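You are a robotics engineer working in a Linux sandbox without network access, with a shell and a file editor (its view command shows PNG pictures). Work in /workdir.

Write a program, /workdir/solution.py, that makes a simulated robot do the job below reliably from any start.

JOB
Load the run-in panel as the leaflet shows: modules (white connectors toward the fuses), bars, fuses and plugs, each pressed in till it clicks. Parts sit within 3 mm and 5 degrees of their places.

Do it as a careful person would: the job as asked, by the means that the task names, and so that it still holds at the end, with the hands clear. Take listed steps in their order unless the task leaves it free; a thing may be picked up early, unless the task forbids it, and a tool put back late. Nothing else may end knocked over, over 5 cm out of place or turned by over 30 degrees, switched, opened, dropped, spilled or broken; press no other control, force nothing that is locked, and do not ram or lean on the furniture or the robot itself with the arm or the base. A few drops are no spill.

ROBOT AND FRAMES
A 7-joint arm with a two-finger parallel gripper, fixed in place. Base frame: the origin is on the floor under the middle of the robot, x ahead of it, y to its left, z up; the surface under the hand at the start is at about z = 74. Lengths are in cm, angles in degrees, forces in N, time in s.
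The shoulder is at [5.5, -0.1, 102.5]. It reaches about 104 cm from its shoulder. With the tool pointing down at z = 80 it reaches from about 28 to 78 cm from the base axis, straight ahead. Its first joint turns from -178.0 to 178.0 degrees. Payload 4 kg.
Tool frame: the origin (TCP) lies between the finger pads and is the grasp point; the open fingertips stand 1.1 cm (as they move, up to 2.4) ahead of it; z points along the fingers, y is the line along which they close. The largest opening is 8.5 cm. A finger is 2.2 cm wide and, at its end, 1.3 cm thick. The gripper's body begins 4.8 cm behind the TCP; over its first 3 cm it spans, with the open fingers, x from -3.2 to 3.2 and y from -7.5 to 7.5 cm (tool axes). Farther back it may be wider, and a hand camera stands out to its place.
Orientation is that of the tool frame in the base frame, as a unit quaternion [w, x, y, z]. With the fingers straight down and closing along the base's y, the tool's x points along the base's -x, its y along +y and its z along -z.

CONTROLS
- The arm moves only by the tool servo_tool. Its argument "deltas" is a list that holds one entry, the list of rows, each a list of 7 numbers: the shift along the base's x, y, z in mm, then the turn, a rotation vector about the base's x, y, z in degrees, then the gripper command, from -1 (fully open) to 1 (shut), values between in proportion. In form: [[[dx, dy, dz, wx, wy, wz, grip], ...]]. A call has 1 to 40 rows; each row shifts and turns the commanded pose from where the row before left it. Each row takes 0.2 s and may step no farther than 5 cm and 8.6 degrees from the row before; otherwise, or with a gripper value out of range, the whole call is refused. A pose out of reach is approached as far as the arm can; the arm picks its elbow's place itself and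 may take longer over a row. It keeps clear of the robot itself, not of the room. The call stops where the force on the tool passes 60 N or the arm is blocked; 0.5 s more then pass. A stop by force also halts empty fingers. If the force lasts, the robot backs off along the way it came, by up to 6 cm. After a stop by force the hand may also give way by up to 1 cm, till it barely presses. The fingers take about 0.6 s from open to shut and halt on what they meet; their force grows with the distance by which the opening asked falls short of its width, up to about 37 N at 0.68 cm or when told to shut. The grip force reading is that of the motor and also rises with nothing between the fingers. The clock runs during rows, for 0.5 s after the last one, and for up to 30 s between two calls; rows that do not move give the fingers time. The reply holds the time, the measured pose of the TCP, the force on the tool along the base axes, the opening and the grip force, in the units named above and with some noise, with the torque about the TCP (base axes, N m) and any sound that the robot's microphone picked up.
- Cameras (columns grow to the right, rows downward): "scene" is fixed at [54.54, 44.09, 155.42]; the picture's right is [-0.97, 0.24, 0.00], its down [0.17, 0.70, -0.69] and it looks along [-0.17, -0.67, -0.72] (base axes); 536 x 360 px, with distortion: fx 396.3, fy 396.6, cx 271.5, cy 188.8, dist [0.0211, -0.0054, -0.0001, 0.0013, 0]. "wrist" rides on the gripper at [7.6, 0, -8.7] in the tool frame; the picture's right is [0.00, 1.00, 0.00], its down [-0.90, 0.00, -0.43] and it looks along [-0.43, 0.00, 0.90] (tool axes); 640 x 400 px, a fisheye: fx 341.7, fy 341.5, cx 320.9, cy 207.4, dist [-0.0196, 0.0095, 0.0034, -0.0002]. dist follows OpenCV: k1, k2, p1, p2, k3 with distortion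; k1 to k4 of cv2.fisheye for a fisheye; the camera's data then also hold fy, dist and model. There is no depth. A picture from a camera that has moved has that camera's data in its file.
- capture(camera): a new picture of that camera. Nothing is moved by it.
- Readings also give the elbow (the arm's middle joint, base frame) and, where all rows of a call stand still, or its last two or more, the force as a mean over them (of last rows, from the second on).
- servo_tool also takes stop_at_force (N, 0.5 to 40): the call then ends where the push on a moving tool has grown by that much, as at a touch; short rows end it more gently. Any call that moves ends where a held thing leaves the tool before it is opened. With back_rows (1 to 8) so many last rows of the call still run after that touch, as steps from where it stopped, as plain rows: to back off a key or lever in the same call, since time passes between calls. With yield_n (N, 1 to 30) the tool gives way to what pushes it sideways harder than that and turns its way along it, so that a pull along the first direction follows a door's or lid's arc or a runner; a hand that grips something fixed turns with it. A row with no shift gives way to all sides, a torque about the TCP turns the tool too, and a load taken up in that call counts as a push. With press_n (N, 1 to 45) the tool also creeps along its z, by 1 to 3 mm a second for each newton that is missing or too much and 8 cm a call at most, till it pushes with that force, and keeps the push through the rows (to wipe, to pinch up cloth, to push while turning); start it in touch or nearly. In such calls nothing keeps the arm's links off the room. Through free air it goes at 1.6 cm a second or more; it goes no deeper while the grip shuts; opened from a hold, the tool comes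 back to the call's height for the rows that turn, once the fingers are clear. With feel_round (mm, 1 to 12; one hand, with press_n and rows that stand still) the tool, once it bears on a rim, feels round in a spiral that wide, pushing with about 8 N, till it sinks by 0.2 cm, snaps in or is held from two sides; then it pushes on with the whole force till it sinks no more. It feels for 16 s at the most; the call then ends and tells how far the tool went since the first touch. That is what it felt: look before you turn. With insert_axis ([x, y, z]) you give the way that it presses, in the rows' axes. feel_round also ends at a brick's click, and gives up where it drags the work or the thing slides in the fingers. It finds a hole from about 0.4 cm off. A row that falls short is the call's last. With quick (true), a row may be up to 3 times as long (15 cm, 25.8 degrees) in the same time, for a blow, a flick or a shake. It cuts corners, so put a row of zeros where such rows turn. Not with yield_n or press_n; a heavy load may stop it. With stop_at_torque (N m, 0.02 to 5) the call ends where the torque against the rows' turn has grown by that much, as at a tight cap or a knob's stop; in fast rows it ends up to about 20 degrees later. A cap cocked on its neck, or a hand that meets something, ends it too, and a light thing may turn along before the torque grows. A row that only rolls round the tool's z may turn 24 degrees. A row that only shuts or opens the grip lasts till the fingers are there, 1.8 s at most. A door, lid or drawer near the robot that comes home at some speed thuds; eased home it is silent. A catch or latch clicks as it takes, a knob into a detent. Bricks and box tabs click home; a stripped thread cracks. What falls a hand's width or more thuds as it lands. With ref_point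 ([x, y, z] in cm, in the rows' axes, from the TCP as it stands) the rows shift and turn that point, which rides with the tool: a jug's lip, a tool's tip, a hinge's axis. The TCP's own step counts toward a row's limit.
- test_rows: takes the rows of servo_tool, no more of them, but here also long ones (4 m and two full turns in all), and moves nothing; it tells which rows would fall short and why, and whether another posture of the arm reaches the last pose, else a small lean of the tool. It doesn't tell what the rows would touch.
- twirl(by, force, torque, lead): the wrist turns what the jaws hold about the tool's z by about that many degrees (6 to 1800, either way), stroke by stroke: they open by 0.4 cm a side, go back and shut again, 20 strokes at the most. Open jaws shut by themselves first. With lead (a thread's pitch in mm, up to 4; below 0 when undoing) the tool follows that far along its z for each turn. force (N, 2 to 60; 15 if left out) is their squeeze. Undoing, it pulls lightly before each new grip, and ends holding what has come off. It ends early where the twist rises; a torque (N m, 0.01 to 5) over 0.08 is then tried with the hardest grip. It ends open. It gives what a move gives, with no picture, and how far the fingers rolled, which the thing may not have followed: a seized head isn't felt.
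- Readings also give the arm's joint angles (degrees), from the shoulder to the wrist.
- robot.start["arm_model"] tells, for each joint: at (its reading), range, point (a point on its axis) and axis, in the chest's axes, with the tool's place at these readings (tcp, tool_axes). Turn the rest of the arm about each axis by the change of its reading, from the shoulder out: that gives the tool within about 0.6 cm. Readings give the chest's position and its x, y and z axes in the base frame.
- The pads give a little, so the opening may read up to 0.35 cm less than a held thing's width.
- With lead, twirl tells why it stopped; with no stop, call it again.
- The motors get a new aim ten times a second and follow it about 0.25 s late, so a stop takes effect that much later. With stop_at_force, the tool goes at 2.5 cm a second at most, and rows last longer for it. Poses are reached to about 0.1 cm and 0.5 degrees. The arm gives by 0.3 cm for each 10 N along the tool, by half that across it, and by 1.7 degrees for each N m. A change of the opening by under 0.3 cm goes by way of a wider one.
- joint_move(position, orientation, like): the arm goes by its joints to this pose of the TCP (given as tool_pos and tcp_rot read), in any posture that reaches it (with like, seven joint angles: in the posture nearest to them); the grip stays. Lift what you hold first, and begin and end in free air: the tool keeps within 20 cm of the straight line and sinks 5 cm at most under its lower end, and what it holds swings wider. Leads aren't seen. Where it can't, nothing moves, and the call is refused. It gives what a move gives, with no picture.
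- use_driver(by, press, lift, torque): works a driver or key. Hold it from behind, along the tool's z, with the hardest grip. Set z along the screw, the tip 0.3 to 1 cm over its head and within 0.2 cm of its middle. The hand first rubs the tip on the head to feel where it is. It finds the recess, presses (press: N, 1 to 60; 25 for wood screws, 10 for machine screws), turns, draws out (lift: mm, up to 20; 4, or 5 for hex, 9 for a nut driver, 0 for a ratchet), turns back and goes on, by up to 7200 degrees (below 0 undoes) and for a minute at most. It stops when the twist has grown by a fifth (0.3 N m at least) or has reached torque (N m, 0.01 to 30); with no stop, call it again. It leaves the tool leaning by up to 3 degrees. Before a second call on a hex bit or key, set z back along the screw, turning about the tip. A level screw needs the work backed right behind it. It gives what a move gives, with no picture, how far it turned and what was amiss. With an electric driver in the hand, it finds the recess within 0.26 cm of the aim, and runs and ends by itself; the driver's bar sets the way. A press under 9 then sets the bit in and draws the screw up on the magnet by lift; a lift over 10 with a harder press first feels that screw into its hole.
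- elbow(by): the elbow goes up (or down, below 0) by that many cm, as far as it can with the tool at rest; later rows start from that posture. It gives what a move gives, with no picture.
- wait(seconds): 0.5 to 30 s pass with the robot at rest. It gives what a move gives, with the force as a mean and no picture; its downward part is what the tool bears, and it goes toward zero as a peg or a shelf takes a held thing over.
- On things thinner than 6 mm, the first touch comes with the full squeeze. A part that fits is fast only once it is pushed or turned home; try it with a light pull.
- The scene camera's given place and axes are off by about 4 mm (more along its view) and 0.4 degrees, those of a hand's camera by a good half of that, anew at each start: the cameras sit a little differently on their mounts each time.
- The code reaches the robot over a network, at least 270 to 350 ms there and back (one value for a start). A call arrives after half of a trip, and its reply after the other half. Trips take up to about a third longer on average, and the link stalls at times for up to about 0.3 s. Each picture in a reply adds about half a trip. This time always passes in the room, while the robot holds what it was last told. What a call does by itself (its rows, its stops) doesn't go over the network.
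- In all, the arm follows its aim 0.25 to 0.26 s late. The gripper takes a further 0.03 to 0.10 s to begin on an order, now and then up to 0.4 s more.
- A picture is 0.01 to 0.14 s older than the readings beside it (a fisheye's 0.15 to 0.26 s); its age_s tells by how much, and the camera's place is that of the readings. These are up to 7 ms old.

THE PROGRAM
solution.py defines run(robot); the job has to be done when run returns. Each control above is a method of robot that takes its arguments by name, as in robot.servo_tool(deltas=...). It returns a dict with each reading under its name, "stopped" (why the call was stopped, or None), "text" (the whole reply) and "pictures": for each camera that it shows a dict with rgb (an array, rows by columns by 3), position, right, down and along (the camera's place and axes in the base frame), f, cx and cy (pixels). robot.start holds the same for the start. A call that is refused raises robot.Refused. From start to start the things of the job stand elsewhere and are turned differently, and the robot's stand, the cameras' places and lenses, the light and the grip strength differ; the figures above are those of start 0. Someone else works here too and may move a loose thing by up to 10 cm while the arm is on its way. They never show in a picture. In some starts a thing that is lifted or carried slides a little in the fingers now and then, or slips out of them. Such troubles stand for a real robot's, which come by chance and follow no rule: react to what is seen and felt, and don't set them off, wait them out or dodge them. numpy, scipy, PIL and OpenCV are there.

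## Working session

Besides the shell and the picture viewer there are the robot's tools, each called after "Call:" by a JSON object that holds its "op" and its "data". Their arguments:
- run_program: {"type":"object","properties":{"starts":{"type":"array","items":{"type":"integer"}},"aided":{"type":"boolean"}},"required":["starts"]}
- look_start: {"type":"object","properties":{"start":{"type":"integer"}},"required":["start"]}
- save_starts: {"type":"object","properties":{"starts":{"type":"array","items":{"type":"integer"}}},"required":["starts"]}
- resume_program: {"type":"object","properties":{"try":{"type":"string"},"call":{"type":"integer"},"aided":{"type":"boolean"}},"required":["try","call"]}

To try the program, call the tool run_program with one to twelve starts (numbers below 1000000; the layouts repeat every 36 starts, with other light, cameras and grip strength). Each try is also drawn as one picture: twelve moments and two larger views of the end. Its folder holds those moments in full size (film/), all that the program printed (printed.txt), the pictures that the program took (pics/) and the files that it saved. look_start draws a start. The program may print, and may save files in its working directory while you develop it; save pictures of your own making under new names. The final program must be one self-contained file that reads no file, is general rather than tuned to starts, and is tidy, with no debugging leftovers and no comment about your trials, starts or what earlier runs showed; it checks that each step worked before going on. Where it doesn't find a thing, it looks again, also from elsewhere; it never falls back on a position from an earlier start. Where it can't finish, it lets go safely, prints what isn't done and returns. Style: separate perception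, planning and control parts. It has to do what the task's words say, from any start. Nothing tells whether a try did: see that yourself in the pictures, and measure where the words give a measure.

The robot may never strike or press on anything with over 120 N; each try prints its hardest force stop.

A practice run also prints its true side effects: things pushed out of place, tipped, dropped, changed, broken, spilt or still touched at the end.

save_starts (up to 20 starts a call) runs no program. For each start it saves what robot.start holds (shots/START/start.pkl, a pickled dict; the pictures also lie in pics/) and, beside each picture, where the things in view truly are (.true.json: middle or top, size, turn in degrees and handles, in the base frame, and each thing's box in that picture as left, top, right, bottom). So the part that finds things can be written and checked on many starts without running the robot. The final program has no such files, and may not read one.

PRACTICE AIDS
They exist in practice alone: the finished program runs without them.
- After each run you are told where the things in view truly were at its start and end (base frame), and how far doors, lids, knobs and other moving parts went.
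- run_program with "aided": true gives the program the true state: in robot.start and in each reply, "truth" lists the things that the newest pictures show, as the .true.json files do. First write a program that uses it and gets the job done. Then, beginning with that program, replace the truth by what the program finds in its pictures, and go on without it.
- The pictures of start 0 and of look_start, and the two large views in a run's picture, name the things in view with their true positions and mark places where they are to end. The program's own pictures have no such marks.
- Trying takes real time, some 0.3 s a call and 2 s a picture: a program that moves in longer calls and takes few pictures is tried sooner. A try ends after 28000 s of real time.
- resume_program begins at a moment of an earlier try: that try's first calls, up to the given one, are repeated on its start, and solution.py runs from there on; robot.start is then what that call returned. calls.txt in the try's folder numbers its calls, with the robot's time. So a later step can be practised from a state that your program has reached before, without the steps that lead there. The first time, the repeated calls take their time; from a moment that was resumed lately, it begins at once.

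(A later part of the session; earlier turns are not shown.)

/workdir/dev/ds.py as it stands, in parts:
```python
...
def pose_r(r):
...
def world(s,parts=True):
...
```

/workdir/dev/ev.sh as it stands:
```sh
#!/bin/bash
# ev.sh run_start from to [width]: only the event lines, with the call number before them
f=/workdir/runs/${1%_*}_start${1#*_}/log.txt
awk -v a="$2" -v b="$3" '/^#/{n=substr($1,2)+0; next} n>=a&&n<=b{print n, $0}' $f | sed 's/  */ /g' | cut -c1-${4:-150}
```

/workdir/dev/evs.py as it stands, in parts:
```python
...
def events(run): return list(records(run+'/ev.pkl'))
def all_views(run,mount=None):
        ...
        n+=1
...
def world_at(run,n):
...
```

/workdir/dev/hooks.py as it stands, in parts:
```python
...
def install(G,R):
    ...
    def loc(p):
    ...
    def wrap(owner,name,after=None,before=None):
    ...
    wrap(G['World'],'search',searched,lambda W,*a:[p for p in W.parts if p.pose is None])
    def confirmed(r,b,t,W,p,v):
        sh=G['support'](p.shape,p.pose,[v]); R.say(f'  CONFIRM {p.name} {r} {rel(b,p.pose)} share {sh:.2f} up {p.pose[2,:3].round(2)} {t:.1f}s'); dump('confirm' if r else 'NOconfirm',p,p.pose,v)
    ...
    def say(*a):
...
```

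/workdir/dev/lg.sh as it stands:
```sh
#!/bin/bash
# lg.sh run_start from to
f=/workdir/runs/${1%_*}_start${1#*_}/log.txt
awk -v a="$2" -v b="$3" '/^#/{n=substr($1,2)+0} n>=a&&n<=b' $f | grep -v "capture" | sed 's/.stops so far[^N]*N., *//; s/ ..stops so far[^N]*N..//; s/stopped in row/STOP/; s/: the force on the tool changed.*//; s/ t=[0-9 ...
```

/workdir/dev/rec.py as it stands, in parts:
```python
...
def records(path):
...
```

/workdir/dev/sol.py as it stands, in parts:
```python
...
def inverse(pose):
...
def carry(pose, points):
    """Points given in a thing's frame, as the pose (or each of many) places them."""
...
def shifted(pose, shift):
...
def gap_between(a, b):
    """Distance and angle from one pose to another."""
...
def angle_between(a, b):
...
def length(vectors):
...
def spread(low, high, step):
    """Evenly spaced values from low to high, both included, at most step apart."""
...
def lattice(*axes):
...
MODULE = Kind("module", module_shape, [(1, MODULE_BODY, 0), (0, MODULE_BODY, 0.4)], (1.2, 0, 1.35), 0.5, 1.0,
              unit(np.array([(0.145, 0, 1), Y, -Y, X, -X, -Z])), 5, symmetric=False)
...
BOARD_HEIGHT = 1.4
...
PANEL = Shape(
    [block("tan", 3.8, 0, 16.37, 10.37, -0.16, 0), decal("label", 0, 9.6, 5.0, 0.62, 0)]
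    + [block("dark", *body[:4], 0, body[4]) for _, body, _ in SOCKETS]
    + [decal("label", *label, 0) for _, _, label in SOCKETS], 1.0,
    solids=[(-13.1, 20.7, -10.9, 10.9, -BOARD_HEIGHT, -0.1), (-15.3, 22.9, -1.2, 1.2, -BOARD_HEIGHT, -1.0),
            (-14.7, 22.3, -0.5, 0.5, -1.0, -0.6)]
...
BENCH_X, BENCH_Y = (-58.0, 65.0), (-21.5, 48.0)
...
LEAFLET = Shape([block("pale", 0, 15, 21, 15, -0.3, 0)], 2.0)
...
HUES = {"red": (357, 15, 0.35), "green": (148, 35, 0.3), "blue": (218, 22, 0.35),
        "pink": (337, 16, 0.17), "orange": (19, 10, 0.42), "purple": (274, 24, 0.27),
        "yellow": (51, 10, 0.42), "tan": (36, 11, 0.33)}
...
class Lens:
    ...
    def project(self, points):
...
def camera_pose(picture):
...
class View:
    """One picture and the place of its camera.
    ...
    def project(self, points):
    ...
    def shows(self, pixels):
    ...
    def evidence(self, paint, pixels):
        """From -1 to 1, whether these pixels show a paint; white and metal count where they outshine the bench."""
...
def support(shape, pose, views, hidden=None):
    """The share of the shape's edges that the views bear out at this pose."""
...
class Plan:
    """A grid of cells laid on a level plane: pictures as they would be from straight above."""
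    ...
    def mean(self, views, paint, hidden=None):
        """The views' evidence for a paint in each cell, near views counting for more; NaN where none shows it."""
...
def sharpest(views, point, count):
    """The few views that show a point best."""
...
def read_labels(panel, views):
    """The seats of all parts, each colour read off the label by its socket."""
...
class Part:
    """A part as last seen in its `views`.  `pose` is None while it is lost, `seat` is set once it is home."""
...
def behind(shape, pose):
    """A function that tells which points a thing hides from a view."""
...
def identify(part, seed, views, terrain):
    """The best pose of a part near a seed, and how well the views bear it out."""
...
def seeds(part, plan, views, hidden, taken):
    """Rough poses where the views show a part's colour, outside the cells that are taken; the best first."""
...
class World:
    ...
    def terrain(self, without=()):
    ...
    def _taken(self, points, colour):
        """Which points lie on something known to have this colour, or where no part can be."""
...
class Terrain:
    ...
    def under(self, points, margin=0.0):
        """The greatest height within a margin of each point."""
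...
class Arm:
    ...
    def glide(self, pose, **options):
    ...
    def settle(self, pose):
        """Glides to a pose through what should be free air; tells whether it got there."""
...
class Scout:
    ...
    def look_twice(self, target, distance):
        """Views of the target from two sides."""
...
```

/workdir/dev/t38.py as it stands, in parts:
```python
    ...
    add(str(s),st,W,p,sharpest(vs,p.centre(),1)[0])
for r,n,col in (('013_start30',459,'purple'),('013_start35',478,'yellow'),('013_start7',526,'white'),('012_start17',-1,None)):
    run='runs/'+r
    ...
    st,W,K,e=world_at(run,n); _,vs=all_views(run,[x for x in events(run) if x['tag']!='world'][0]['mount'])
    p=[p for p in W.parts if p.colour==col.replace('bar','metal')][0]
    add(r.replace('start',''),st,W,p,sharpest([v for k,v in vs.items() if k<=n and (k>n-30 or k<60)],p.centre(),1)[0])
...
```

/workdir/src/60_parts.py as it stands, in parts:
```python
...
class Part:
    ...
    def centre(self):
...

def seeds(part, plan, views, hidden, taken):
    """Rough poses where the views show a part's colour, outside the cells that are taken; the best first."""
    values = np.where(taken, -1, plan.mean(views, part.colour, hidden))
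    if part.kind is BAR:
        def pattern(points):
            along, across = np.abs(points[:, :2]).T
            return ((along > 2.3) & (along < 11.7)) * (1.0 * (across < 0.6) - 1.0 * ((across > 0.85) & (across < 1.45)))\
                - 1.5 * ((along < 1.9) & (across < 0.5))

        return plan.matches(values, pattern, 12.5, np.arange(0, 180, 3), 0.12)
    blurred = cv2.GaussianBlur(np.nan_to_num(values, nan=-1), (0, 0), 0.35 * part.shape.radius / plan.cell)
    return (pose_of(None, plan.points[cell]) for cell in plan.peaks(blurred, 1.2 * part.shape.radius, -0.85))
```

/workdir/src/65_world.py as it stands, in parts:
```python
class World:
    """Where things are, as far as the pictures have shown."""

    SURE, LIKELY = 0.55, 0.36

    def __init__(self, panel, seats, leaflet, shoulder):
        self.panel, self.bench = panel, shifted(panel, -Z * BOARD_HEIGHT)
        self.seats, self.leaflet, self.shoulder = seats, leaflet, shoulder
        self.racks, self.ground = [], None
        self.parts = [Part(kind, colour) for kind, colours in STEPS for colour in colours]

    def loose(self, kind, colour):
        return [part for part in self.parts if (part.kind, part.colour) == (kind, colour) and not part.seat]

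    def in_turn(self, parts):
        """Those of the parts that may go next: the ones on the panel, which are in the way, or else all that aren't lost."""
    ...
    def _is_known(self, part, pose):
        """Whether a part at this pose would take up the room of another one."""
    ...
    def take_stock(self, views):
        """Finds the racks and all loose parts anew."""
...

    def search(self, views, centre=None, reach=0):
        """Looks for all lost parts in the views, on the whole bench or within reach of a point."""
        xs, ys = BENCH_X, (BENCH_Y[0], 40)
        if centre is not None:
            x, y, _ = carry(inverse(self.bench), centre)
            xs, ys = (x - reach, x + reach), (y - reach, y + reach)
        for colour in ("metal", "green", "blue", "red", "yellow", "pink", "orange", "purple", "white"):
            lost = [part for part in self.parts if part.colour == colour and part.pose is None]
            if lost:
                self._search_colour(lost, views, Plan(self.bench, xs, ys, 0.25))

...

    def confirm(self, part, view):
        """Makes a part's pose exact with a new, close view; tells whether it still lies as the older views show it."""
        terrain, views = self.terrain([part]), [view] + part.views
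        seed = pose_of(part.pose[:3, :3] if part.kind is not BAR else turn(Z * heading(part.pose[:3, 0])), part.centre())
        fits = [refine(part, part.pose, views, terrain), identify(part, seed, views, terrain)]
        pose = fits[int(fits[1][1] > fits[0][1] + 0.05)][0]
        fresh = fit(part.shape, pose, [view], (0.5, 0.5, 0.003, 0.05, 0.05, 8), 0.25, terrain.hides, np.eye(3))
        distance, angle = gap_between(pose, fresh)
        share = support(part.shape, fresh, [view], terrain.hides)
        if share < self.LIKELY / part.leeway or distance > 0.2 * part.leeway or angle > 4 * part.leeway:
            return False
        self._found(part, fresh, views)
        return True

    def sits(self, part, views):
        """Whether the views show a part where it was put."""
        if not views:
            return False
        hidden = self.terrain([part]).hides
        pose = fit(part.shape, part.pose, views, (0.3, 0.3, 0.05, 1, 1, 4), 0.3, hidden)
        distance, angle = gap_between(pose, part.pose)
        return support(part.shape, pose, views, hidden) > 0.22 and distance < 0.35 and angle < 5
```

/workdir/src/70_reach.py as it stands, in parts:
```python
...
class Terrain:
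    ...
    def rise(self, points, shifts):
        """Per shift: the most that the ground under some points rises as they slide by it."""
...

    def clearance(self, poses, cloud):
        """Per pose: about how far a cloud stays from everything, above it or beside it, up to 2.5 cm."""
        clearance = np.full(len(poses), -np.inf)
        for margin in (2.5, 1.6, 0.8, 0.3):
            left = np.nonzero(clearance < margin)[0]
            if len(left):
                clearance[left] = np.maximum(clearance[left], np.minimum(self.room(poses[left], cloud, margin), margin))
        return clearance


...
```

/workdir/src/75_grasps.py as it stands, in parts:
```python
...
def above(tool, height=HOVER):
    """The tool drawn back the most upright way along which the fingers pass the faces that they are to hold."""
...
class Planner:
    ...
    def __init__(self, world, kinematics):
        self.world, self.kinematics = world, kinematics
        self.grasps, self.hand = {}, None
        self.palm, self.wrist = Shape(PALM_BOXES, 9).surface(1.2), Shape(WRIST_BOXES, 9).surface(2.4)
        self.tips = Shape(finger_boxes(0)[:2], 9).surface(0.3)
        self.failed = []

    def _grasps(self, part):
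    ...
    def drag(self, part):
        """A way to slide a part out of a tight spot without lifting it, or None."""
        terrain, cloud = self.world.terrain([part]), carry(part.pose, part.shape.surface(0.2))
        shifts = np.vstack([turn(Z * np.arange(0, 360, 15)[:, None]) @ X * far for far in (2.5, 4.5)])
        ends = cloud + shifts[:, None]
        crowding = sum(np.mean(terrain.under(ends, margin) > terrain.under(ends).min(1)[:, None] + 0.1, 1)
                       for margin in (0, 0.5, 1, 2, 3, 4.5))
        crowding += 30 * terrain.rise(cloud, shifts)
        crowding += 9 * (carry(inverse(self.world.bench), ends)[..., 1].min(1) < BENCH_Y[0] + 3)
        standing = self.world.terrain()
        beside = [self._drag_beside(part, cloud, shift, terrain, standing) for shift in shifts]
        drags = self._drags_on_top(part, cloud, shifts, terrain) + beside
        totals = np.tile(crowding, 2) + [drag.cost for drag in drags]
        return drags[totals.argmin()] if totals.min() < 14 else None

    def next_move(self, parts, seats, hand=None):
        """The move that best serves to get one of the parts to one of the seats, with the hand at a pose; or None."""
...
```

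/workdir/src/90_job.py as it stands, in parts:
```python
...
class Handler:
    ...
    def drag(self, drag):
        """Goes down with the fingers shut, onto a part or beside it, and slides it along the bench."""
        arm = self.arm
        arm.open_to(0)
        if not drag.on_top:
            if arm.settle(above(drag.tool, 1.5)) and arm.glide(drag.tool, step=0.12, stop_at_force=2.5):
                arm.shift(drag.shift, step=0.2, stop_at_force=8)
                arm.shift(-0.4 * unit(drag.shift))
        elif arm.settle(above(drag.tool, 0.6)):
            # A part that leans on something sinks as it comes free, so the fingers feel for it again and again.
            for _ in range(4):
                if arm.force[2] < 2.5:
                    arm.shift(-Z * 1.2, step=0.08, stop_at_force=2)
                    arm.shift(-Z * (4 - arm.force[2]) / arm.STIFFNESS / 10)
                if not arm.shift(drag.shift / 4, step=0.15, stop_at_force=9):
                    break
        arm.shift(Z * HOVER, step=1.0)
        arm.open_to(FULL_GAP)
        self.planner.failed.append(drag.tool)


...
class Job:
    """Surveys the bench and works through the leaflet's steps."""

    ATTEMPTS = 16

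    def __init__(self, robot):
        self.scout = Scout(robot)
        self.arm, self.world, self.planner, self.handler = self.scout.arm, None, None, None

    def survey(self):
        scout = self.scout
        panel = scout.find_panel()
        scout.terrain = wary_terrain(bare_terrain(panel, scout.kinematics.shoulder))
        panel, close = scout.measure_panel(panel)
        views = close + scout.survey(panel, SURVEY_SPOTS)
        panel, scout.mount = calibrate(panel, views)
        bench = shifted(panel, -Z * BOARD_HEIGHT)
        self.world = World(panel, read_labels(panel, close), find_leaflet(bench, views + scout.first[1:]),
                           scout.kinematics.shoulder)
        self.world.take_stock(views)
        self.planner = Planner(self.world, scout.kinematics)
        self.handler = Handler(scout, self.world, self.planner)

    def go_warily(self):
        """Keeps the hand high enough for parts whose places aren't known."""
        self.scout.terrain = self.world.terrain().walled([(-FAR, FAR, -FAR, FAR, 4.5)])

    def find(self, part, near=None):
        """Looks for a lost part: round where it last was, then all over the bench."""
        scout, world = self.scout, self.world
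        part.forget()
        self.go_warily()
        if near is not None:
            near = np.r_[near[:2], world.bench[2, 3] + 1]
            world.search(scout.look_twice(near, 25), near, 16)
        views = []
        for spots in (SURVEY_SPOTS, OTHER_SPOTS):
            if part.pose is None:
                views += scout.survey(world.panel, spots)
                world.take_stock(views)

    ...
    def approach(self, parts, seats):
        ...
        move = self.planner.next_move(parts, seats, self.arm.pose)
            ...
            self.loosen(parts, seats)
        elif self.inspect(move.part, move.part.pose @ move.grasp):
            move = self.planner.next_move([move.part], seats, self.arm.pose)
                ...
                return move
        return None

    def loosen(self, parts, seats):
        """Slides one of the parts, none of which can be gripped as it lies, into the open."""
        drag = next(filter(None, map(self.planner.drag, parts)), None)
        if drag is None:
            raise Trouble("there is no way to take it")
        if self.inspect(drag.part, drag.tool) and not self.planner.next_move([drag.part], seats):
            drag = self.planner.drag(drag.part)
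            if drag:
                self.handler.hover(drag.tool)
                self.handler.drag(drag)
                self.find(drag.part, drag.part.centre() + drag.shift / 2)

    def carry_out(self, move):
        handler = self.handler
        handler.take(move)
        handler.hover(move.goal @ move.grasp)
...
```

```bash
cd /workdir; cat > dev/t40.py <<'E'
"""replays a search: run upto colour true_xyz"""
from evs import *
import sol
run='runs/014_start27'; st,W,K,e=world_at(run,100); M=[x for x in events(run) if x['tag']!='world'][0]['mount']; _,vs=all_views(run,M)
W.seats=read_labels(W.panel,[v for k,v in vs.items() if k<20])
c=np.array([27.8,27.2,74.8])
for sel in ([k for k in vs if k<=36],[k for k in vs if 80<k<=96],[k for k in vs if k>80]):
    views=[vs[k] for k in sel]; p=Part(MODULE,'green')
    plan=Plan(W.bench,BENCH_X,(BENCH_Y[0],40),.25); plan.points[...,2]=W.ground.under(plan.points)+1.0
    vals=plan.mean(views,'green'); bl=cv2.GaussianBlur(np.nan_to_num(vals,nan=-1),(0,0),0.35*p.shape.radius/plan.cell)
    near=length((plan.points-c)[...,:2])<1.5; print('peak',bl[near].max())
    sd=list(itertools.islice(seeds(p,plan,views,behind(LEAFLET,W.leaflet),W._taken(plan.points,'green')),9)); print([round(length((s[:3,3]-c)[:2]),1) for s in sd])
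    s=min(sd,key=lambda s:length(s[:3,3]-c)); vv=sharpest(views,s[:3,3],3); print([k for k in sel if vs[k] in vv])
    q,sh=identify(p,s,vv,W.terrain()); print(sh,None if q is None else (carry(q,p.shape.centre)-c,q[2,:3]))
    for k in sel:
        v=vs[k]
        if v.shows(v.project(c[None]))[0]:
            pts=s[:3,3]+lattice(spread(-2,2,.25),spread(-2,2,.25),[0]); ev=(v.evidence('green',v.project(pts))+1)/2
            q,sh=identify(p,s,[v],W.terrain()); print('  ',k,ev.mean().round(2),round(sh,2),None if q is None else (carry(q,p.shape.centre)-c).round(1))
E
OMP_NUM_THREADS=1 python3 dev/t40.py
```

```text
peak -0.38445252
[np.float64(27.4), np.float64(0.9)]
[16, 18, 21]
0 None
   16 0.14 0.32 [-0.1  0.1  0. ]
   18 0.11 0.28 [-0.   0.1  0. ]
   21 0.12 0 None
   23 0.2 0.38 [-1.9  0.5  0.8]
peak -0.41439313
[np.float64(34.0), np.float64(0.9)]
[82, 84]
0 None
   82 0.11 0 None
   84 0.18 0.36 [-2.1  0.7  0.8]
peak -0.20063591
[np.float64(34.0), np.float64(0.9), np.float64(2.7)]
[82, 100, 102]
0.3593265426243568 (array([ 0.055, -0.003,  0.02 ]), array([ 0.143, -0.   ,  0.99 ]))
   82 0.11 0 None
   84 0.18 0.36 [-2.1  0.7  0.8]
   100 0.38 0.42 [ 0.1 -0.   0. ]
   102 0.43 0.4 [-0.2 -0.   0. ]
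```

```bash
cd /workdir; cat > dev/t41.py <<'E'
from evs import *
import re
for run in sorted(glob.glob('runs/'+sys.argv[1]+'_start*')):
    ev=events(run); e=[x for x in ev if x['tag']=='world'][0]; M=[x for x in ev if x['tag']!='world'][0]['mount']
    vs=[]; n=0
    for name,k,r in records(run+'/rec.pkl'):
        if isinstance(r,str): continue
        if name=='start': cam=inverse(pose_r(r))@camera_pose(r['pictures']['wrist'])
        if name=='capture':
            vs.append(View(r['pictures']['wrist'],camera_pose(r['pictures']['wrist'])@inverse(cam),8.5,M))
            if len(vs)==6: break
    L=open(run+'/log.txt').read(); f=lambda pat:np.median([float(x) for x in re.findall(pat+r'.*?share ([\d.]+)',L)] or [0])
    print(run[5:],f"panel {support(PANEL,e['panel'],vs):.2f} conf mod {f('CONFIRM .*module'):.2f} bar {f('CONFIRM bar'):.2f} fuse {f('CONFIRM .*fuse'):.2f} plug {f('CONFIRM .*plug'):.2f} inhand mod {f('INHAND .*module'):.2f} sits fuse {f('SITS .*fuse'):.2f}", re.findall(r'SEARCH \d+s (.*)',L)[0])
E
OMP_NUM_THREADS=1 python3 dev/t41.py '01[234]'
```

```text
012_start1 panel 0.56 conf mod 0.54 bar 0.66 fuse 0.00 plug 0.00 inhand mod 0.46 sits fuse 0.00 ['LOST green module']
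012_start17 panel 0.53 conf mod 0.53 bar 0.67 fuse 0.59 plug 0.58 inhand mod 0.48 sits fuse 0.37 []
012_start25 panel 0.62 conf mod 0.60 bar 0.68 fuse 0.66 plug 0.67 inhand mod 0.53 sits fuse 0.40 []
012_start26 panel 0.60 conf mod 0.62 bar 0.70 fuse 0.65 plug 0.62 inhand mod 0.58 sits fuse 0.41 []
012_start27 panel 0.50 conf mod 0.51 bar 0.61 fuse 0.00 plug 0.00 inhand mod 0.44 sits fuse 0.00 ['LOST green module', 'LOST green module', 'LOST bar']
012_start4 panel 0.61 conf mod 0.58 bar 0.65 fuse 0.65 plug 0.69 inhand mod 0.52 sits fuse 0.38 []
012_start6 panel 0.63 conf mod 0.63 bar 0.69 fuse 0.66 plug 0.69 inhand mod 0.51 sits fuse 0.43 []
012_start7 panel 0.61 conf mod 0.61 bar 0.69 fuse 0.60 plug 0.00 inhand mod 0.56 sits fuse 0.35 []
013_start28 panel 0.58 conf mod 0.56 bar 0.66 fuse 0.66 plug 0.69 inhand mod 0.51 sits fuse 0.38 []
013_start29 panel 0.56 conf mod 0.31 bar 0.00 fuse 0.00 plug 0.00 inhand mod 0.00 sits fuse 0.00 []
013_start30 panel 0.57 conf mod 0.61 bar 0.70 fuse 0.61 plug 0.57 inhand mod 0.53 sits fuse 0.40 []
013_start31 panel 0.62 conf mod 0.66 bar 0.72 fuse 0.71 plug 0.59 inhand mod 0.57 sits fuse 0.43 []
013_start32 panel 0.60 conf mod 0.62 bar 0.73 fuse 0.67 plug 0.62 inhand mod 0.55 sits fuse 0.40 []
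013_start33 panel 0.59 conf mod 0.56 bar 0.70 fuse 0.59 plug 0.62 inhand mod 0.49 sits fuse 0.39 []
013_start34 panel 0.62 conf mod 0.62 bar 0.67 fuse 0.67 plug 0.65 inhand mod 0.60 sits fuse 0.37 []
013_start35 panel 0.58 conf mod 0.62 bar 0.70 fuse 0.63 plug 0.52 inhand mod 0.58 sits fuse 0.34 []
013_start7 panel 0.59 conf mod 0.64 bar 0.68 fuse 0.67 plug 0.56 inhand mod 0.58 sits fuse 0.40 []
014_start1 panel 0.54 conf mod 0.56 bar 0.68 fuse 0.58 plug 0.46 inhand mod 0.49 sits fuse 0.38 []
014_start11 panel 0.60 conf mod 0.55 bar 0.00 fuse 0.00 plug 0.00 inhand mod 0.38 sits fuse 0.00 []
014_start27 panel 0.50 conf mod 0.47 bar 0.00 fuse 0.00 plug 0.00 inhand mod 0.36 sits fuse 0.00 ['LOST green module', 'LOST bar']
014_start28 panel 0.58 conf mod 0.57 bar 0.64 fuse 0.65 plug 0.56 inhand mod 0.51 sits fuse 0.39 []
014_start29 panel 0.56 conf mod 0.50 bar 0.65 fuse 0.62 plug 0.54 inhand mod 0.45 sits fuse 0.35 []
014_start30 panel 0.57 conf mod 0.60 bar 0.69 fuse 0.57 plug 0.51 inhand mod 0.52 sits fuse 0.35 []
014_start35 panel 0.58 conf mod 0.63 bar 0.70 fuse 0.65 plug 0.54 inhand mod 0.55 sits fuse 0.38 []
014_start53 panel 0.59 conf mod 0.62 bar 0.72 fuse 0.66 plug 0.57 inhand mod 0.58 sits fuse 0.35 []
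014_start7 panel 0.60 conf mod 0.64 bar 0.70 fuse 0.66 plug 0.50 inhand mod 0.57 sits fuse 0.40 []
```

```bash
cd /workdir; python3 - <<'E'
p='src/60_parts.py'; s=open(p).read()
s=s.replace('''def seeds(part,''','''def clearest(part, views, point):
    """Three views at most that show a point well, without those in which a part's hue is hidden or washed out."""
    views = sharpest(views, point, 5)
    if part.colour in HUES:
        patch = point + part.shape.radius * lattice(spread(-0.7, 0.7, 0.1), spread(-0.7, 0.7, 0.1), [0])
        amounts = [view.evidence(part.colour, view.project(patch)).mean() + 1 for view in views]
        views = [view for view, amount in zip(views, amounts) if amount >= 0.5 * max(amounts)]
    return views[:3]


def seeds(part,''')
open(p,'w').write(s)

p='src/65_world.py'; s=open(p).read()
s=s.replace('''    SURE, LIKELY = 0.55, 0.36

    def __init__(self, panel, seats, leaflet, shoulder):
        self.panel, self.bench = panel, shifted(panel, -Z * BOARD_HEIGHT)
''','''    def __init__(self, panel, seats, leaflet, shoulder, clarity=0.6):
        """`clarity` is the share of the panel's edges that the camera bears out; parts are judged against it."""
        self.sure, self.likely = 0.92 * clarity, 0.6 * clarity
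        self.panel, self.bench = panel, shifted(panel, -Z * BOARD_HEIGHT)
''')
a=s.index('    def search(self, views'); b=s.index('    def confirm(')
s=s[:a]+'''    def _seeds(self, part, views, centre=None, reach=0):
        """Rough poses of what has a part's colour and isn't known, on the whole bench or within reach of a point."""
        xs, ys = BENCH_X, (BENCH_Y[0], 40)
        if centre is not None:
            x, y, _ = carry(inverse(self.bench), centre)
            xs, ys = (x - reach, x + reach), (y - reach, y + reach)
        plan = Plan(self.bench, xs, ys, 0.25)
        plan.points[..., 2] = self.ground.under(plan.points) + part.kind.lying
        return seeds(part, plan, views, behind(LEAFLET, self.leaflet), self._taken(plan.points, part.colour))

    def hints(self, part, views):
        """The places most worth a closer look for a lost part."""
        return [seed[:3, 3] for seed in itertools.islice(self._seeds(part, views), 3)]

    def search(self, views, centre=None, reach=0):
        """Looks for all lost parts in the views, on the whole bench or within reach of a point."""
        for colour in ("metal", "green", "blue", "red", "yellow", "pink", "orange", "purple", "white"):
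            self.search_colour(colour, views, self.likely, centre, reach)

    def search_colour(self, colour, views, least, centre=None, reach=0):
        """Looks for the lost parts of one colour; the views must bear out at least this share of their edges."""
        lost = [part for part in self.parts if part.colour == colour and part.pose is None]
        if not lost:
            return
        model, terrain, doubtful = lost[0], self.terrain(), []
        for seed in itertools.islice(self._seeds(model, views, centre, reach), len(lost) + 6):
            place = seed[:3, 3]
            tried = any(share > 0.8 * self.sure and length(carry(pose, model.shape.centre) - place) < 2.5
                        for share, pose in doubtful)
            if lost and not tried and not self._taken(place[None], colour)[0]:
                pose, share = identify(model, seed, clearest(model, views, place), terrain)
                # Much else is white, so a white part is taken to be where it fits best of all.
                if share > self.sure and colour != "white" and not self._is_known(lost[-1], pose):
                    self._found(lost.pop(), pose, views)
                elif share > least:
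                    doubtful.append((share, pose))
        for _, pose in sorted(doubtful, key=lambda fitted: -fitted[0]):
            if lost and not self._is_known(lost[-1], pose):
                self._found(lost.pop(), pose, views)

    @staticmethod
    def _found(part, pose, views):
        part.pose = pose
        part.views = clearest(part, views, part.centre())[:2]

'''+s[b:]
s=s.replace("self.LIKELY / part.leeway","self.likely / part.leeway")
s=s.replace("views, hidden) > 0.22 and","views, hidden) > 0.6 * self.likely and")
open(p,'w').write(s)

p='src/70_reach.py'; s=open(p).read()
s=s.replace('''    def clearance(self, poses, cloud):''','''    def intrusion(self, points, shifts):
        """Per shift: by how much, on average, some points run deeper into things as they slide by it."""
        ways = shifts[:, None, None] * np.linspace(0, 1, 10)[:, None, None]
        depth = np.maximum(self.under(points + ways) - points[:, 2] - 0.05, 0).mean(-1)
        return (depth - np.minimum.accumulate(depth, 1)).max(1)

    def clearance(self, poses, cloud):''')
open(p,'w').write(s)

p='src/75_grasps.py'; s=open(p).read()
s=s.replace('''        crowding = sum(np.mean(terrain.under(ends, margin) > terrain.under(ends).min(1)[:, None] + 0.1, 1)
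                       for margin in (0, 0.5, 1, 2, 3, 4.5))
        crowding += 30 * terrain.rise(cloud, shifts)
''','''        ground = terrain.under(cloud).min() + 0.1
        crowding = sum(np.mean(terrain.under(ends, margin) > ground, 1) for margin in (0, 0.5, 1, 2, 3, 4.5))
        crowding += 150 * terrain.intrusion(cloud, shifts)
        for place, shift in self.dragged:
            crowding += 3 * (length(place - part.centre()) < 1.5) * (angle_between(shifts, shift) < 35)
''')
s=s.replace('''        self.failed = []
''','''        # Poses of the tool that came to nothing, and from where and by how much parts were to slide.
        self.failed, self.dragged = [], []
''')
s=s.replace("if totals.min() < 14 else None","if totals.min() < 20 else None")
open(p,'w').write(s)

p='src/90_job.py'; s=open(p).read()
s=s.replace('''            if arm.settle(above(drag.tool, 1.5)) and arm.glide(drag.tool, step=0.12, stop_at_force=2.5):
                arm.shift(drag.shift, step=0.2, stop_at_force=8)
''','''            if arm.settle(above(drag.tool, 1.5)) and not arm.glide(drag.tool, step=0.12, stop_at_force=2.5):
                arm.shift(Z * 0.15)
            if gap_between(drag.tool, arm.pose)[0] < 0.45:
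                arm.shift(drag.shift, step=0.2, stop_at_force=8)
''')
s=s.replace('''        self.planner.failed.append(drag.tool)
''','''        self.planner.dragged.append((drag.part.centre(), drag.shift))
''')
s=s.replace("ATTEMPTS = 16","ATTEMPTS = 20")
s=s.replace('''                           scout.kinematics.shoulder)
''','''                           scout.kinematics.shoulder, support(PANEL, panel, close))
''')
s=s.replace('''        """Looks for a lost part: round where it last was, then all over the bench."""''','''        """Looks for a lost part: round where it last was, all over the bench, and closely at what has its colour."""''')
s=s.replace('''                world.take_stock(views)

    def inspect''','''                world.take_stock(views)
            if part.pose is None:
                self.go_warily()
                views += [view for hint in world.hints(part, views) for view in scout.look_twice(hint, 20)]
                world.search_colour(part.colour, views, 0.7 * world.likely)

    def inspect''')
a=s.index('        elif self.inspect(move.part, move.part.pose @ move.grasp):'); b=s.index('    def loosen(')
s=s[:a]+'''            return None
        part = move.part
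        if not self.inspect(part, part.pose @ move.grasp):
            return None
        move, planned = self.planner.next_move([part], seats, self.arm.pose), part.pose
        if move is None:
            return None
        distance, angle = gap_between(above(planned @ move.grasp), self.arm.pose)
        if distance < 3 and angle < 20:
            return move
        # The closer look has changed the plan, so the hand looks once more from its new place.
        if not self.inspect(part, planned @ move.grasp):
            return None
        distance, angle = gap_between(planned, part.pose)
        return move if distance < 0.25 and angle < 5 else None

'''+s[b:]
open(p,'w').write(s)
p='dev/hooks.py'; s=open(p).read()
s=s.replace("    def confirmed(","    wrap(G['World'],'hints',lambda r,b,t,W,p,vs:R.say('  HINTS',p.name,[loc(x).tolist() for x in r]))\n    def confirmed(")
open(p,'w').write(s)
E
./build.sh; cat >> dev/t38.py <<'E'
E
python3 - <<'E'
p='/workdir/dev/t38.py'; s=open(p).read()
s=s.replace("('012_start17',-1,None)","('012_start17',-1,None),('014_start11',272,'blue'),('014_start11',405,'blue'),('014_start11',577,'blue')")
s=s.replace("p=[p for p in W.parts if p.colour==col.replace('bar','metal')][0]","p=[p for p in W.parts if p.colour==col.replace('bar','metal') and abs(carry(inverse(W.panel),p.centre())[0]-3)>3+10*(col=='blue')][0]")
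open(p,'w').write(s)
E
OMP_NUM_THREADS=1 python3 dev/t38.py | tail -3;  OMP_NUM_THREADS=1 python3 dev/t39.py
```

```text
014_11 blue module [-15.2  -3.1  -0.3] [0.25 0.04 0.97]
014_11 blue module [-15.4  -3.   -0.7] [ 0.16 -0.03  0.99]
014_11 blue module [-16.1  -3.4  -0.6] [ 0.14 -0.    0.99]
7 orange fuse [21.5  1.8 -0.6] cost 4.0 top [21.68  1.27 -0.  ] -2 [ 4.5 -0.  -0. ] 4.8s
11 green module [-18.2   6.1  -0.1] cost 0.0 side [-20.25   2.66  -0.  ] -120 [2.3 3.9 0. ] 5.0s
17 pink fuse [22.   1.4 -0.8] cost 1.4 top [22.5   0.83 -0.31] -83 [4.3 1.2 0. ] 4.5s
013_30 purple fuse [ 6.8 11.6 -0.6] cost 3.5 top [ 6.48 10.99  0.11] 123 [-0.   4.5 -0. ] 4.9s
013_35 yellow plug [24.9 10.4  0.1] cost 0.1 side [26.19  8.12 -0.67] -60 [-2.2  3.9 -0. ] 4.6s
013_7 white plug [34.4  3.9 -0.6] cost 0.1 side [33.59  0.75 -0.85] 75 [ 0.6  2.4 -0. ] 4.9s
014_11 blue module [-15.2  -3.1  -0.3] cost 2.8 side [-13.39   0.39   0.92] 165 [-1.2 -4.3 -0. ] 5.3s
014_11 blue module [-15.4  -3.   -0.7] cost 4.0 top [-13.79  -3.1    0.61] 90 [-1.2 -4.3 -0. ] 4.7s
014_11 blue module [-16.1  -3.4  -0.6] cost 4.0 top [-14.53  -3.21   0.6 ] -174 [ 0.  -4.5 -0. ] 4.8s
```

View /workdir/v/a.png

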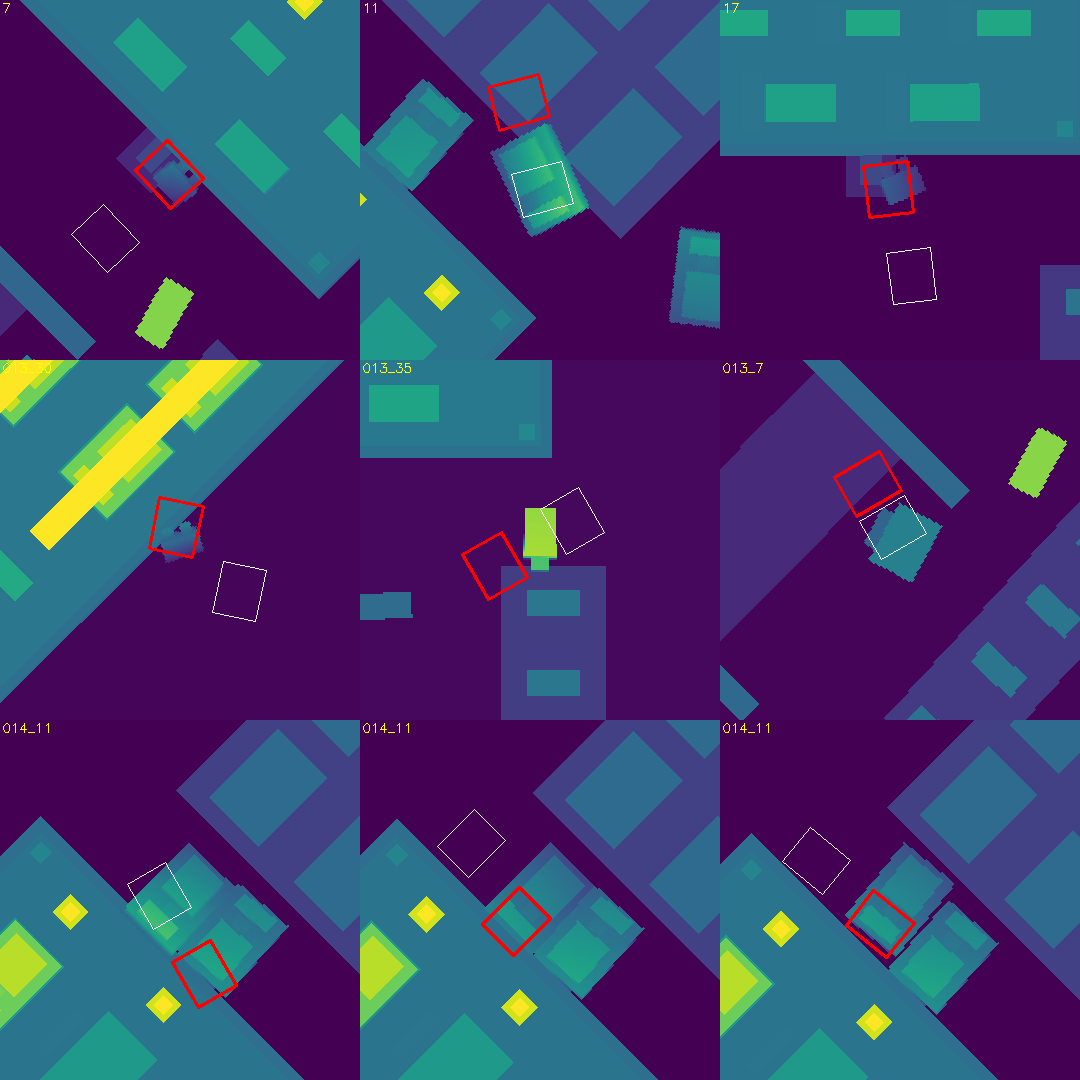

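```bash
cd /workdir; for r in 7 53 30 35 1 29; do echo == $r; dev/ev.sh 014_$r 0 999 130 | grep -B2 -A2 "DRAG\|PRINT.*again\|False" | grep -v "PLAN.*seat\|^--" | head -${N:-34}; done 2>&1 | cut -c1-125 | grep -v "CONFIRM.*True" | head -120
```

```text
== 7
== 53
242 PLAN red module at [ -5.7 -12.3 -0. ] -> ASIDE [-34. -14.6 -0.4] cost 3.1 w 3.2 spare 0.65 lean [13, 38] 7.0s
248 PRINT red module: the fingers didn't close on it as they should; trying again
257 SEARCH 1s [('red module', [-9.7, -16.9, -0.6])]
347 PLAN none pink fuse 0.6s
348 DRAG pink fuse top True cost 1.9 at [22. 1.5 -0.8] by [ 1.2 -4.3 0. ]
367 SEARCH 1s [('pink fuse', [23.1, 1.9, -1.1])]
367 PLAN pink fuse at [23.1 1.9 -1.1] -> ASIDE [ 40.7 -16.4 -0.6] cost 7.6 w 1.9 spare 0.65 lean [4, 8] 5.1s
== 30
49 PRINT green module: it slipped out of the fingers; trying again
57 SEARCH 1s [('green module', [-14.9, -12.8, -0.6])]
110 PLAN green module at [-25.1 23.3 -0.6] -> ASIDE [-37. -14.6 -0.4] cost 5.8 w 4.6 spare 0.65 lean [17, 17] 8.5s
118 PRINT green module: it slipped out of the fingers; trying again
125 SEARCH 1s [('green module', [-30.1, 15.5, -0.6])]
202 PRINT blue module: it slipped out of the fingers; trying again
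209 SEARCH 0s [('blue module', [-37.9, 11.1, -0.1])]
209 PLAN blue module at [-37.9 11.1 -0.1] -> ASIDE [-40. -15.6 -0.4] cost 3.0 w 3.2 spare 0.65 lean [6, 31] 5.8s
499 PLAN none purple fuse 0.5s
501 DRAG purple fuse top True cost 3.5 at [ 6.7 11.6 -0.6] by [ 3.2 -3.2 0. ]
523 SEARCH 1s [('purple fuse', [7.2, 12.7, -1.1])]
539 INHAND purple fuse share 0.15 d [-0.02 0. -0. ] rot [-0. 0. 0.]
539 PRINT purple fuse: it isn't held as it should be; trying again
551 SEARCH 1s [('purple fuse', [14.2, 6.7, 1.7])]
551 PLAN purple fuse at [14.2 6.7 1.7] -> ASIDE [ 38.3 -12.6 -0.5] cost 9.2 w 1.9 spare 0.65 lean [38, 53] 6.0s
612 PRINT white plug: it slipped out of the fingers; trying again
619 SEARCH 2s [('white plug', [24.3, -0.4, -0.7])]
== 35
458 INHAND white plug share 0.41 d [-0.07 0.02 -0. ] rot [ 0. -0.5 -0. ]
461 INSERTED white plug [ 0.69 -0.12 -0.06] [ 0.2 0.5 -1.1] False 15
468 SITS white plug False [ 0.1 0.07 -0. ] [-0. -0.1 -0.3] share 0.11
473 SITS white plug False [-0.16 -0. 0.01] [-0. -0.1 -0.1] share 0.06
473 PRINT white plug: it doesn't sit in its place; trying again
480 SEARCH 1s ['LOST white plug']
497 SEARCH 5s [('white plug', [14.7, -3.6, 0.9]), ('yellow plug', [24.2, 10.4, 0.2])]
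== 1
298 PRINT red module: it slipped out of the fingers; trying again
305 SEARCH 3s [('red module', [0.7, -14.3, -0.5])]
305 PLAN red module at [ 0.7 -14.3 -0.5] -> ASIDE [-31.8 -15.1 1.5] cost 8.9 w 3.2 spare 0.65 lean [53, 38] 11.6s
445 PLAN pink fuse at [44.2 29.9 -1.2] -> ASIDE [ 46.3 -16.6 -0.6] cost 11.5 w 1.9 spare 0.65 lean [37, 38] 7.8s
451 PRINT pink fuse: the fingers didn't close on it as they should; trying again
461 SEARCH 1s [('pink fuse', [43.9, 29.7, -1.2])]
461 PLAN pink fuse at [43.9 29.7 -1.2] -> ASIDE [ 46.3 -16.6 -0.6] cost 11.2 w 1.9 spare 0.65 lean [37, 38] 7.1s
554 PLAN none purple fuse 0.7s
557 DRAG purple fuse top True cost 0.7 at [45.8 5.8 -1.6] by [-0. -4.5 0. ]
574 SEARCH 1s [('purple fuse', [45.8, 6.0, -1.2])]
574 PLAN purple fuse at [45.8 6. -1.2] -> ASIDE [ 45.7 -16.4 -0.5] cost 7.5 w 1.9 spare 0.65 lean [0, 0] 4.9s
== 29
37 SEARCH 39s []
40 CONFIRM green module False [0. 0. 0.] [0. 0. 0.] share 0.33 up [ 0.14 -0. 0.99] 0.8s
44 SEARCH 2s [('green module', [-45.7, 4.2, -0.6])]
```

```bash
cd /workdir; dev/lg.sh 014_35 440 468 160 | grep -v joint; dev/lg.sh 014_53 243 248 140;  dev/lg.sh 014_53 349 364 140; dev/lg.sh 014_30 502 546 140 | grep -v joint; RAW=1 SIZE=7 OMP_NUM_THREADS=1 python3 dev/show.py 014_35:445,458,468 014_30:528,539,551 014_53:242 014_1:445,556 2>&1 | cut -c1-150
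```

```text
#440 servo [0.0, 0.0, 0.0]  p=[45.72, -10.43, 78.41] F=[0.7, -0.2, -0.1] gap=2.38  [
#441 servo [0.0, 0.0, 15.0]  p=[45.71, -10.43, 79.92] F=[-0.1, -0.4, -0.3] gap=2.38  
#442 servo [0.0, 0.0, 35.0]  p=[45.77, -10.56, 83.46] F=[0.3, -0.8, 0.2] gap=2.38  
#443 servo [0.0, 0.0, 0.0]  p=[45.75, -10.57, 83.42] F=[-0.8, 0.1, 0.9] gap=8.49  [
  SITS purple fuse True [-0.    0.06 -0.01] [ 0.   0.1 -0. ] share 0.38
  PLAN white plug at [ 35.  -14.2  -0.3] -> seat [18.1 -3.6  0.7] cost 0.8 w 3.1 spare 0.65 lean [6, 8] 1.0s
  CONFIRM white plug True [-0.03  0.11  0.27] [ 0.6  1.2 -0.3] share 0.39 up [-0.24 -0.02  0.97] 1.0s
  PLAN white plug at [ 34.9 -14.1  -0.1] -> seat [18.1 -3.6  0.7] cost 0.7 w 3.1 spare 0.65 lean [7, 8] 0.5s
#448 servo [0.0, 0.0, 0.0]  p=[24.97, -28.95, 81.96] F=[-0.6, 0.1, 0.2] gap=4.5  [
#449 servo [2.8, 0.5, -17.6] {'f': 6} p=[25.13, -28.93, 80.11] F=[0.6, 0.1, 0.7] gap=4.5  
#450 servo [0.1, -0.5, -25.0] {'f': 5} p=[25.31, -28.95, 77.62] F=[-0.4, 0.0, 0.0] gap=4.5  
#451 servo [0.0, -0.1, -5.0] {'f': 2.5} p=[25.29, -29.02, 77.19] F=[-0.2, -0.4, 0.0] gap=4.5  
#452 servo [0.0, 0.0, 0.0]  p=[25.29, -29.02, 77.21] F=[0.0, -0.9, -0.3] gap=3.2  [
#453 servo [0.0, 0.0, 0.0]  p=[25.29, -29.02, 77.2] F=[-0.4, 0.3, 0.0] gap=3.2  [
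#454 servo [0.1, 0.6, 50.1]  p=[25.25, -28.86, 82.31] F=[0.0, -0.4, -0.2] gap=3.2  
#457 servo [0.0, 0.0, -32.0] {'f': 6} p=[35.5, -12.36, 80.67] F=[-0.5, 0.1, -0.8] gap=3.2  
  INHAND white plug share 0.41 d [-0.07  0.02 -0.  ] rot [ 0.  -0.5 -0. ]
#459 servo [-0.2, 0.5, -7.9] {'f': 6} p=[35.49, -12.36, 79.95] F=[-0.5, 1.2, -0.6] gap=3.2  
#460 servo [0.0, 0.0, -14.3] {'f': 6} p=[35.43, -12.33, 79.22] F=[0.3, -0.2, 1.1] gap=3.2  ['STOP 10
#461 servo [0.0, 0.0, 0.0] {'press_n': 15, 'feel_round': 4, 'insert_axis': [0, 0, -1]} p=[35.55, -11.58, 78.81] F=[4.4, -2.0, 5.9] gap=3.2  [
  INSERTED white plug [ 0.69 -0.12 -0.06] [ 0.2  0.5 -1.1] False 15
#462 servo [0.0, 0.0, 2.0]  p=[35.38, -11.41, 78.79] F=[2.4, -1.6, 5.1] gap=3.2  
#463 servo [0.0, 0.0, 1.7]  p=[35.19, -11.33, 78.81] F=[0.9, 0.1, 0.3] gap=3.2  
#464 servo [0.0, 0.0, 0.0]  p=[35.21, -11.34, 78.81] F=[-0.7, 1.0, 0.3] gap=3.7  [
#465 servo [0.0, 0.0, 15.0]  p=[35.34, -11.4, 80.44] F=[-0.2, 0.5, 0.2] gap=3.7  
#466 servo [0.0, 0.0, 35.0]  p=[35.35, -11.42, 83.88] F=[-1.0, -0.3, -0.3] gap=3.7  
#467 servo [0.0, 0.0, 0.0]  p=[35.35, -11.44, 83.89] F=[-0.3, -0.1, 0.1] gap=8.53  [
  SITS white plug False [ 0.1   0.07 -0.  ] [-0.  -0.1 -0.3] share 0.11
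#243 servo [0.0, 0.0, 0.0]  p=[31.7, 6.08, 82.09] F=[0.4, -0.3, -0.2] gap=4.52  [
#244 servo [-2.5, 2.5, -20.4] {'f': 6} p=[31.52, 6.34, 80.01] F=[0.0, 0.7, 0.2] gap=4.52  
#245 servo [0.1, 1.4, -25.0] {'f': 5} p=[31.45, 6.51, 77.61] F=[0.8, -0.1, 0.9] gap=4.52  
#246 servo [0.0, 0.3, -5.0] {'f': 2.5} p=[31.55, 6.53, 76.97] F=[-0.1, -0.3, -0.4] gap=4.52  
#247 servo [0.0, 0.0, 0.0]  p=[31.52, 6.53, 77.01] F=[0.1, -0.1, 0.4] gap=3.06  [
#248 servo [0.0, 0.0, 0.0]  p=[31.52, 6.53, 77.01] F=[-0.6, 0.8, 0.9] gap=0.0  [
  PRINT red module: the fingers didn't close on it as they should; trying again
#349 servo [0.0, 0.0, 0.0]  p=[44.86, -21.56, 82.6] F=[0.6, 0.6, 0.5] gap=0.0  [
#350 servo [-0.0, 0.0, -44.0] {'f': 6} p=[44.79, -21.56, 78.11] F=[-0.5, -0.2, 0.8] gap=0.0  
#351 servo [0.0, 0.0, -12.0] {'f': 2} p=[44.82, -21.58, 77.29] F=[0.0, 0.3, 1.5] gap=0.0  ['STOP 16
#352 servo [0.0, 0.0, -1.0]  p=[44.84, -21.59, 77.27] F=[0.2, -0.1, 2.6] gap=0.0  
#353 servo [2.9, -10.9, 0.0] {'f': 9} p=[45.16, -22.71, 77.07] F=[-0.2, 0.0, 0.5] gap=0.0  
#354 servo [0.0, 0.0, -12.0] {'f': 2} p=[45.19, -22.73, 77.04] F=[0.8, -0.2, 0.4] gap=0.0  ['STOP 4
#355 servo [0.0, 0.0, -1.4]  p=[45.19, -22.73, 77.03] F=[-0.1, 0.1, 2.9] gap=0.0  
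#356 servo [2.9, -10.9, 0.0] {'f': 9} p=[45.47, -23.81, 76.93] F=[-1.0, 0.9, 2.7] gap=0.0  
#357 servo [2.9, -10.9, 0.0] {'f': 9} p=[45.75, -24.9, 76.92] F=[-0.2, -0.4, -0.4] gap=0.0  
#358 servo [0.0, 0.0, -12.0] {'f': 2} p=[45.72, -24.93, 76.39] F=[-0.1, -0.1, -0.7] gap=0.0  ['STOP 9
#359 servo [0.0, 0.0, -1.8]  p=[45.73, -24.94, 76.39] F=[0.3, -0.1, 4.5] gap=0.0  
#360 servo [2.9, -10.9, 0.0] {'f': 9} p=[46.06, -25.97, 76.38] F=[-2.2, 2.6, 5.4] gap=0.0  
#361 servo [0.0, 0.0, 50.0]  p=[46.05, -26.06, 81.21] F=[0.5, 0.7, 0.0] gap=0.0  
#362 servo [0.0, 0.0, 0.0]  p=[46.04, -26.06, 81.16] F=[-0.2, -0.1, 0.8] gap=8.49  [
#363 joint  p=[46.03, -26.06, 86.18] F=[-0.9, 0.9, 0.2] gap=8.49 [-32, 34, 1, 96, -1, 50, -141] 
#364 joint  p=[48.03, -15.29, 86.61] F=[0.4, -0.2, 0.5] gap=8.49 [18, 47, 19, 94, 31, 66, -155] 
#502 servo [0.0, 0.0, 0.0]  p=[45.54, -39.44, 83.01] F=[1.1, 0.5, 0.1] gap=0.01  [
#503 servo [0.0, 0.0, -44.0] {'f': 6} p=[45.53, -39.44, 78.64] F=[0.0, 0.0, 0.3] gap=0.01  
#504 servo [0.0, 0.0, -12.0] {'f': 2} p=[45.52, -39.37, 77.78] F=[0.0, 0.1, -1.0] gap=0.01  ['STOP 13
#505 servo [0.0, 0.0, -1.9]  p=[45.53, -39.37, 77.77] F=[-0.4, 0.6, 3.8] gap=0.01  
#506 servo [8.0, -8.0, 0.0] {'f': 9} p=[46.34, -40.21, 77.57] F=[-0.6, 0.0, -0.4] gap=0.01  
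#507 servo [0.0, 0.0, -12.0] {'f': 2} p=[46.36, -40.23, 77.52] F=[0.4, 0.5, 0.7] gap=0.01  ['STOP 3
#508 servo [0.0, 0.0, -1.3]  p=[46.33, -40.25, 77.52] F=[1.0, -0.2, 1.5] gap=0.01  
#509 servo [8.0, -8.0, 0.0] {'f': 9} p=[47.11, -41.02, 77.38] F=[0.2, -0.6, -0.4] gap=0.01  
#510 servo [0.0, 0.0, -12.0] {'f': 2} p=[47.11, -40.97, 76.9] F=[0.7, 0.1, -0.1] gap=0.01  ['STOP 10
#511 servo [0.0, 0.0, -1.6]  p=[47.11, -40.98, 76.89] F=[-0.5, 0.6, 2.4] gap=0.01  
#512 servo [8.0, -8.0, 0.0] {'f': 9} p=[47.93, -41.86, 76.82] F=[1.1, -1.4, 2.2] gap=0.01  
#513 servo [0.0, 0.0, -12.0] {'f': 2} p=[47.9, -41.8, 76.38] F=[-0.6, 0.0, 1.2] gap=0.01  ['STOP 7
#514 servo [0.0, 0.0, -1.1]  p=[47.9, -41.8, 76.38] F=[-0.8, 0.7, 2.4] gap=0.01  
#515 servo [8.0, -8.0, 0.0] {'f': 9} p=[48.66, -42.56, 76.4] F=[-2.1, 3.5, 5.5] gap=0.01  
#516 servo [0.0, 0.0, 50.0]  p=[48.76, -42.63, 81.24] F=[-0.1, 0.0, 0.9] gap=0.01  
#517 servo [0.0, 0.0, 0.0]  p=[48.76, -42.62, 81.25] F=[-0.8, 0.2, 0.3] gap=8.48  [
  SEARCH 1s [('purple fuse', [7.2, 12.7, -1.1])]
  PLAN purple fuse at [ 7.2 12.7 -1.1] -> seat [14.1  6.6  0.8] cost 0.8 w 1.9 spare 0.65 lean [1, 0] 0.2s
  CONFIRM purple fuse True [-0.02  0.03  0.11] [-0.8  0.2  0.5] share 0.50 up [ 0.01 -0.    1.  ] 1.1s
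  PLAN purple fuse at [ 7.2 12.7 -1. ] -> seat [14.1  6.6  0.8] cost 0.7 w 1.9 spare 0.65 lean [0, 0] 0.3s
#528 servo [0.0, 0.0, 0.0]  p=[46.03, -41.18, 81.7] F=[0.1, 0.8, -0.2] gap=3.11  [
#529 servo [0.9, 0.9, -20.4] {'f': 6} p=[46.22, -41.01, 79.66] F=[0.0, -0.3, -1.1] gap=3.11  
#530 servo [-0.0, -0.0, -23.5] {'f': 5} p=[46.06, -41.0, 77.31] F=[-0.6, -0.2, -0.1] gap=3.11  
#531 servo [-0.0, -0.0, -5.0] {'f': 2.5} p=[46.13, -41.03, 76.81] F=[-0.2, -0.2, 0.5] gap=3.11  
#532 servo [0.0, 0.0, 0.0]  p=[46.12, -41.03, 76.81] F=[-0.1, 0.0, 0.1] gap=1.92  [
#533 servo [0.0, 0.0, 0.0]  p=[46.12, -41.02, 76.81] F=[1.2, -0.1, -0.3] gap=1.92  [
#534 servo [-0.3, 0.4, 49.8]  p=[46.1, -40.99, 81.87] F=[-0.2, 0.2, 0.8] gap=1.92  
#538 servo [0.0, -0.0, -31.5] {'f': 6} p=[36.97, -41.65, 80.67] F=[-0.3, -0.5, -0.8] gap=1.86  
  INHAND purple fuse share 0.15 d [-0.02  0.   -0.  ] rot [-0.  0.  0.]
  PRINT purple fuse: it isn't held as it should be; trying again
#540 servo [0.0, 0.0, 30.0]  p=[37.0, -41.71, 83.75] F=[-0.1, -0.3, -0.8] gap=1.86  
#541 servo [0.0, 0.0, -96.9] {'f': 3} p=[36.95, -41.71, 78.99] F=[-0.2, 0.2, 0.2] gap=1.86  ['STOP 21
#542 servo [0.0, 0.0, 0.0]  p=[36.95, -41.71, 78.98] F=[-0.3, 0.4, 0.8] gap=3.21  [
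#543 servo [0.0, 0.0, 15.0]  p=[36.99, -41.66, 80.48] F=[0.0, -0.8, 0.3] gap=3.23  
#544 servo [0.0, 0.0, 35.0]  p=[37.0, -41.64, 84.0] F=[-0.8, 0.2, -0.1] gap=3.19  
#545 servo [0.0, 0.0, 0.0]  p=[37.01, -41.64, 83.95] F=[-0.6, -0.2, -0.6] gap=8.52  [
014_35 444 sits purple fuse up [-0.  0.  1.] d [-0.06  0.05  0.02] yaw 0.0 tilt -1.0 (true tilt 1)
014_35 458 inhand white plug up [-0.01  0.    1.  ] d [-13.92   6.16   3.2 ] yaw -89.0 tilt -89.5 (true tilt 90)
014_35 468 NOsits white plug up [ 0. -0.  1.] d [-13.96   6.14   1.41] yaw -89.0 tilt -90.0 (true tilt 90)
014_30 527 confirm purple fuse up [ 0.01 -0.    1.  ] d [-0.03 -0.07 -0.47] yaw 0.7 tilt -179.5 (true tilt 180)
014_30 539 inhand purple fuse up [0. 0. 1.] d [-0.01  0.04 -0.6 ] yaw 0.1 tilt -178.8 (true tilt 179)
014_30 551 found purple fuse up [-0.  0. -1.] d [-0.04 -0.07  0.06] yaw 0.9 tilt -0.0 (true tilt 180)
014_53 242 confirm red module up [-0.3  -0.06  0.95] d [ 0.02  0.06 -0.01] yaw 0.1 tilt 1.6 (true tilt 16)
014_1 445 confirm pink fuse up [ 1.  0. -0.] d [ 0.02  0.07 -0.03] yaw -0.0 tilt 0.0 (true tilt 90)
014_1 554 confirm purple fuse up [ 1.   -0.03 -0.09] d [-0.23  0.12 -0.45] yaw 19.4 tilt 5.2 (true tilt 90)
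```

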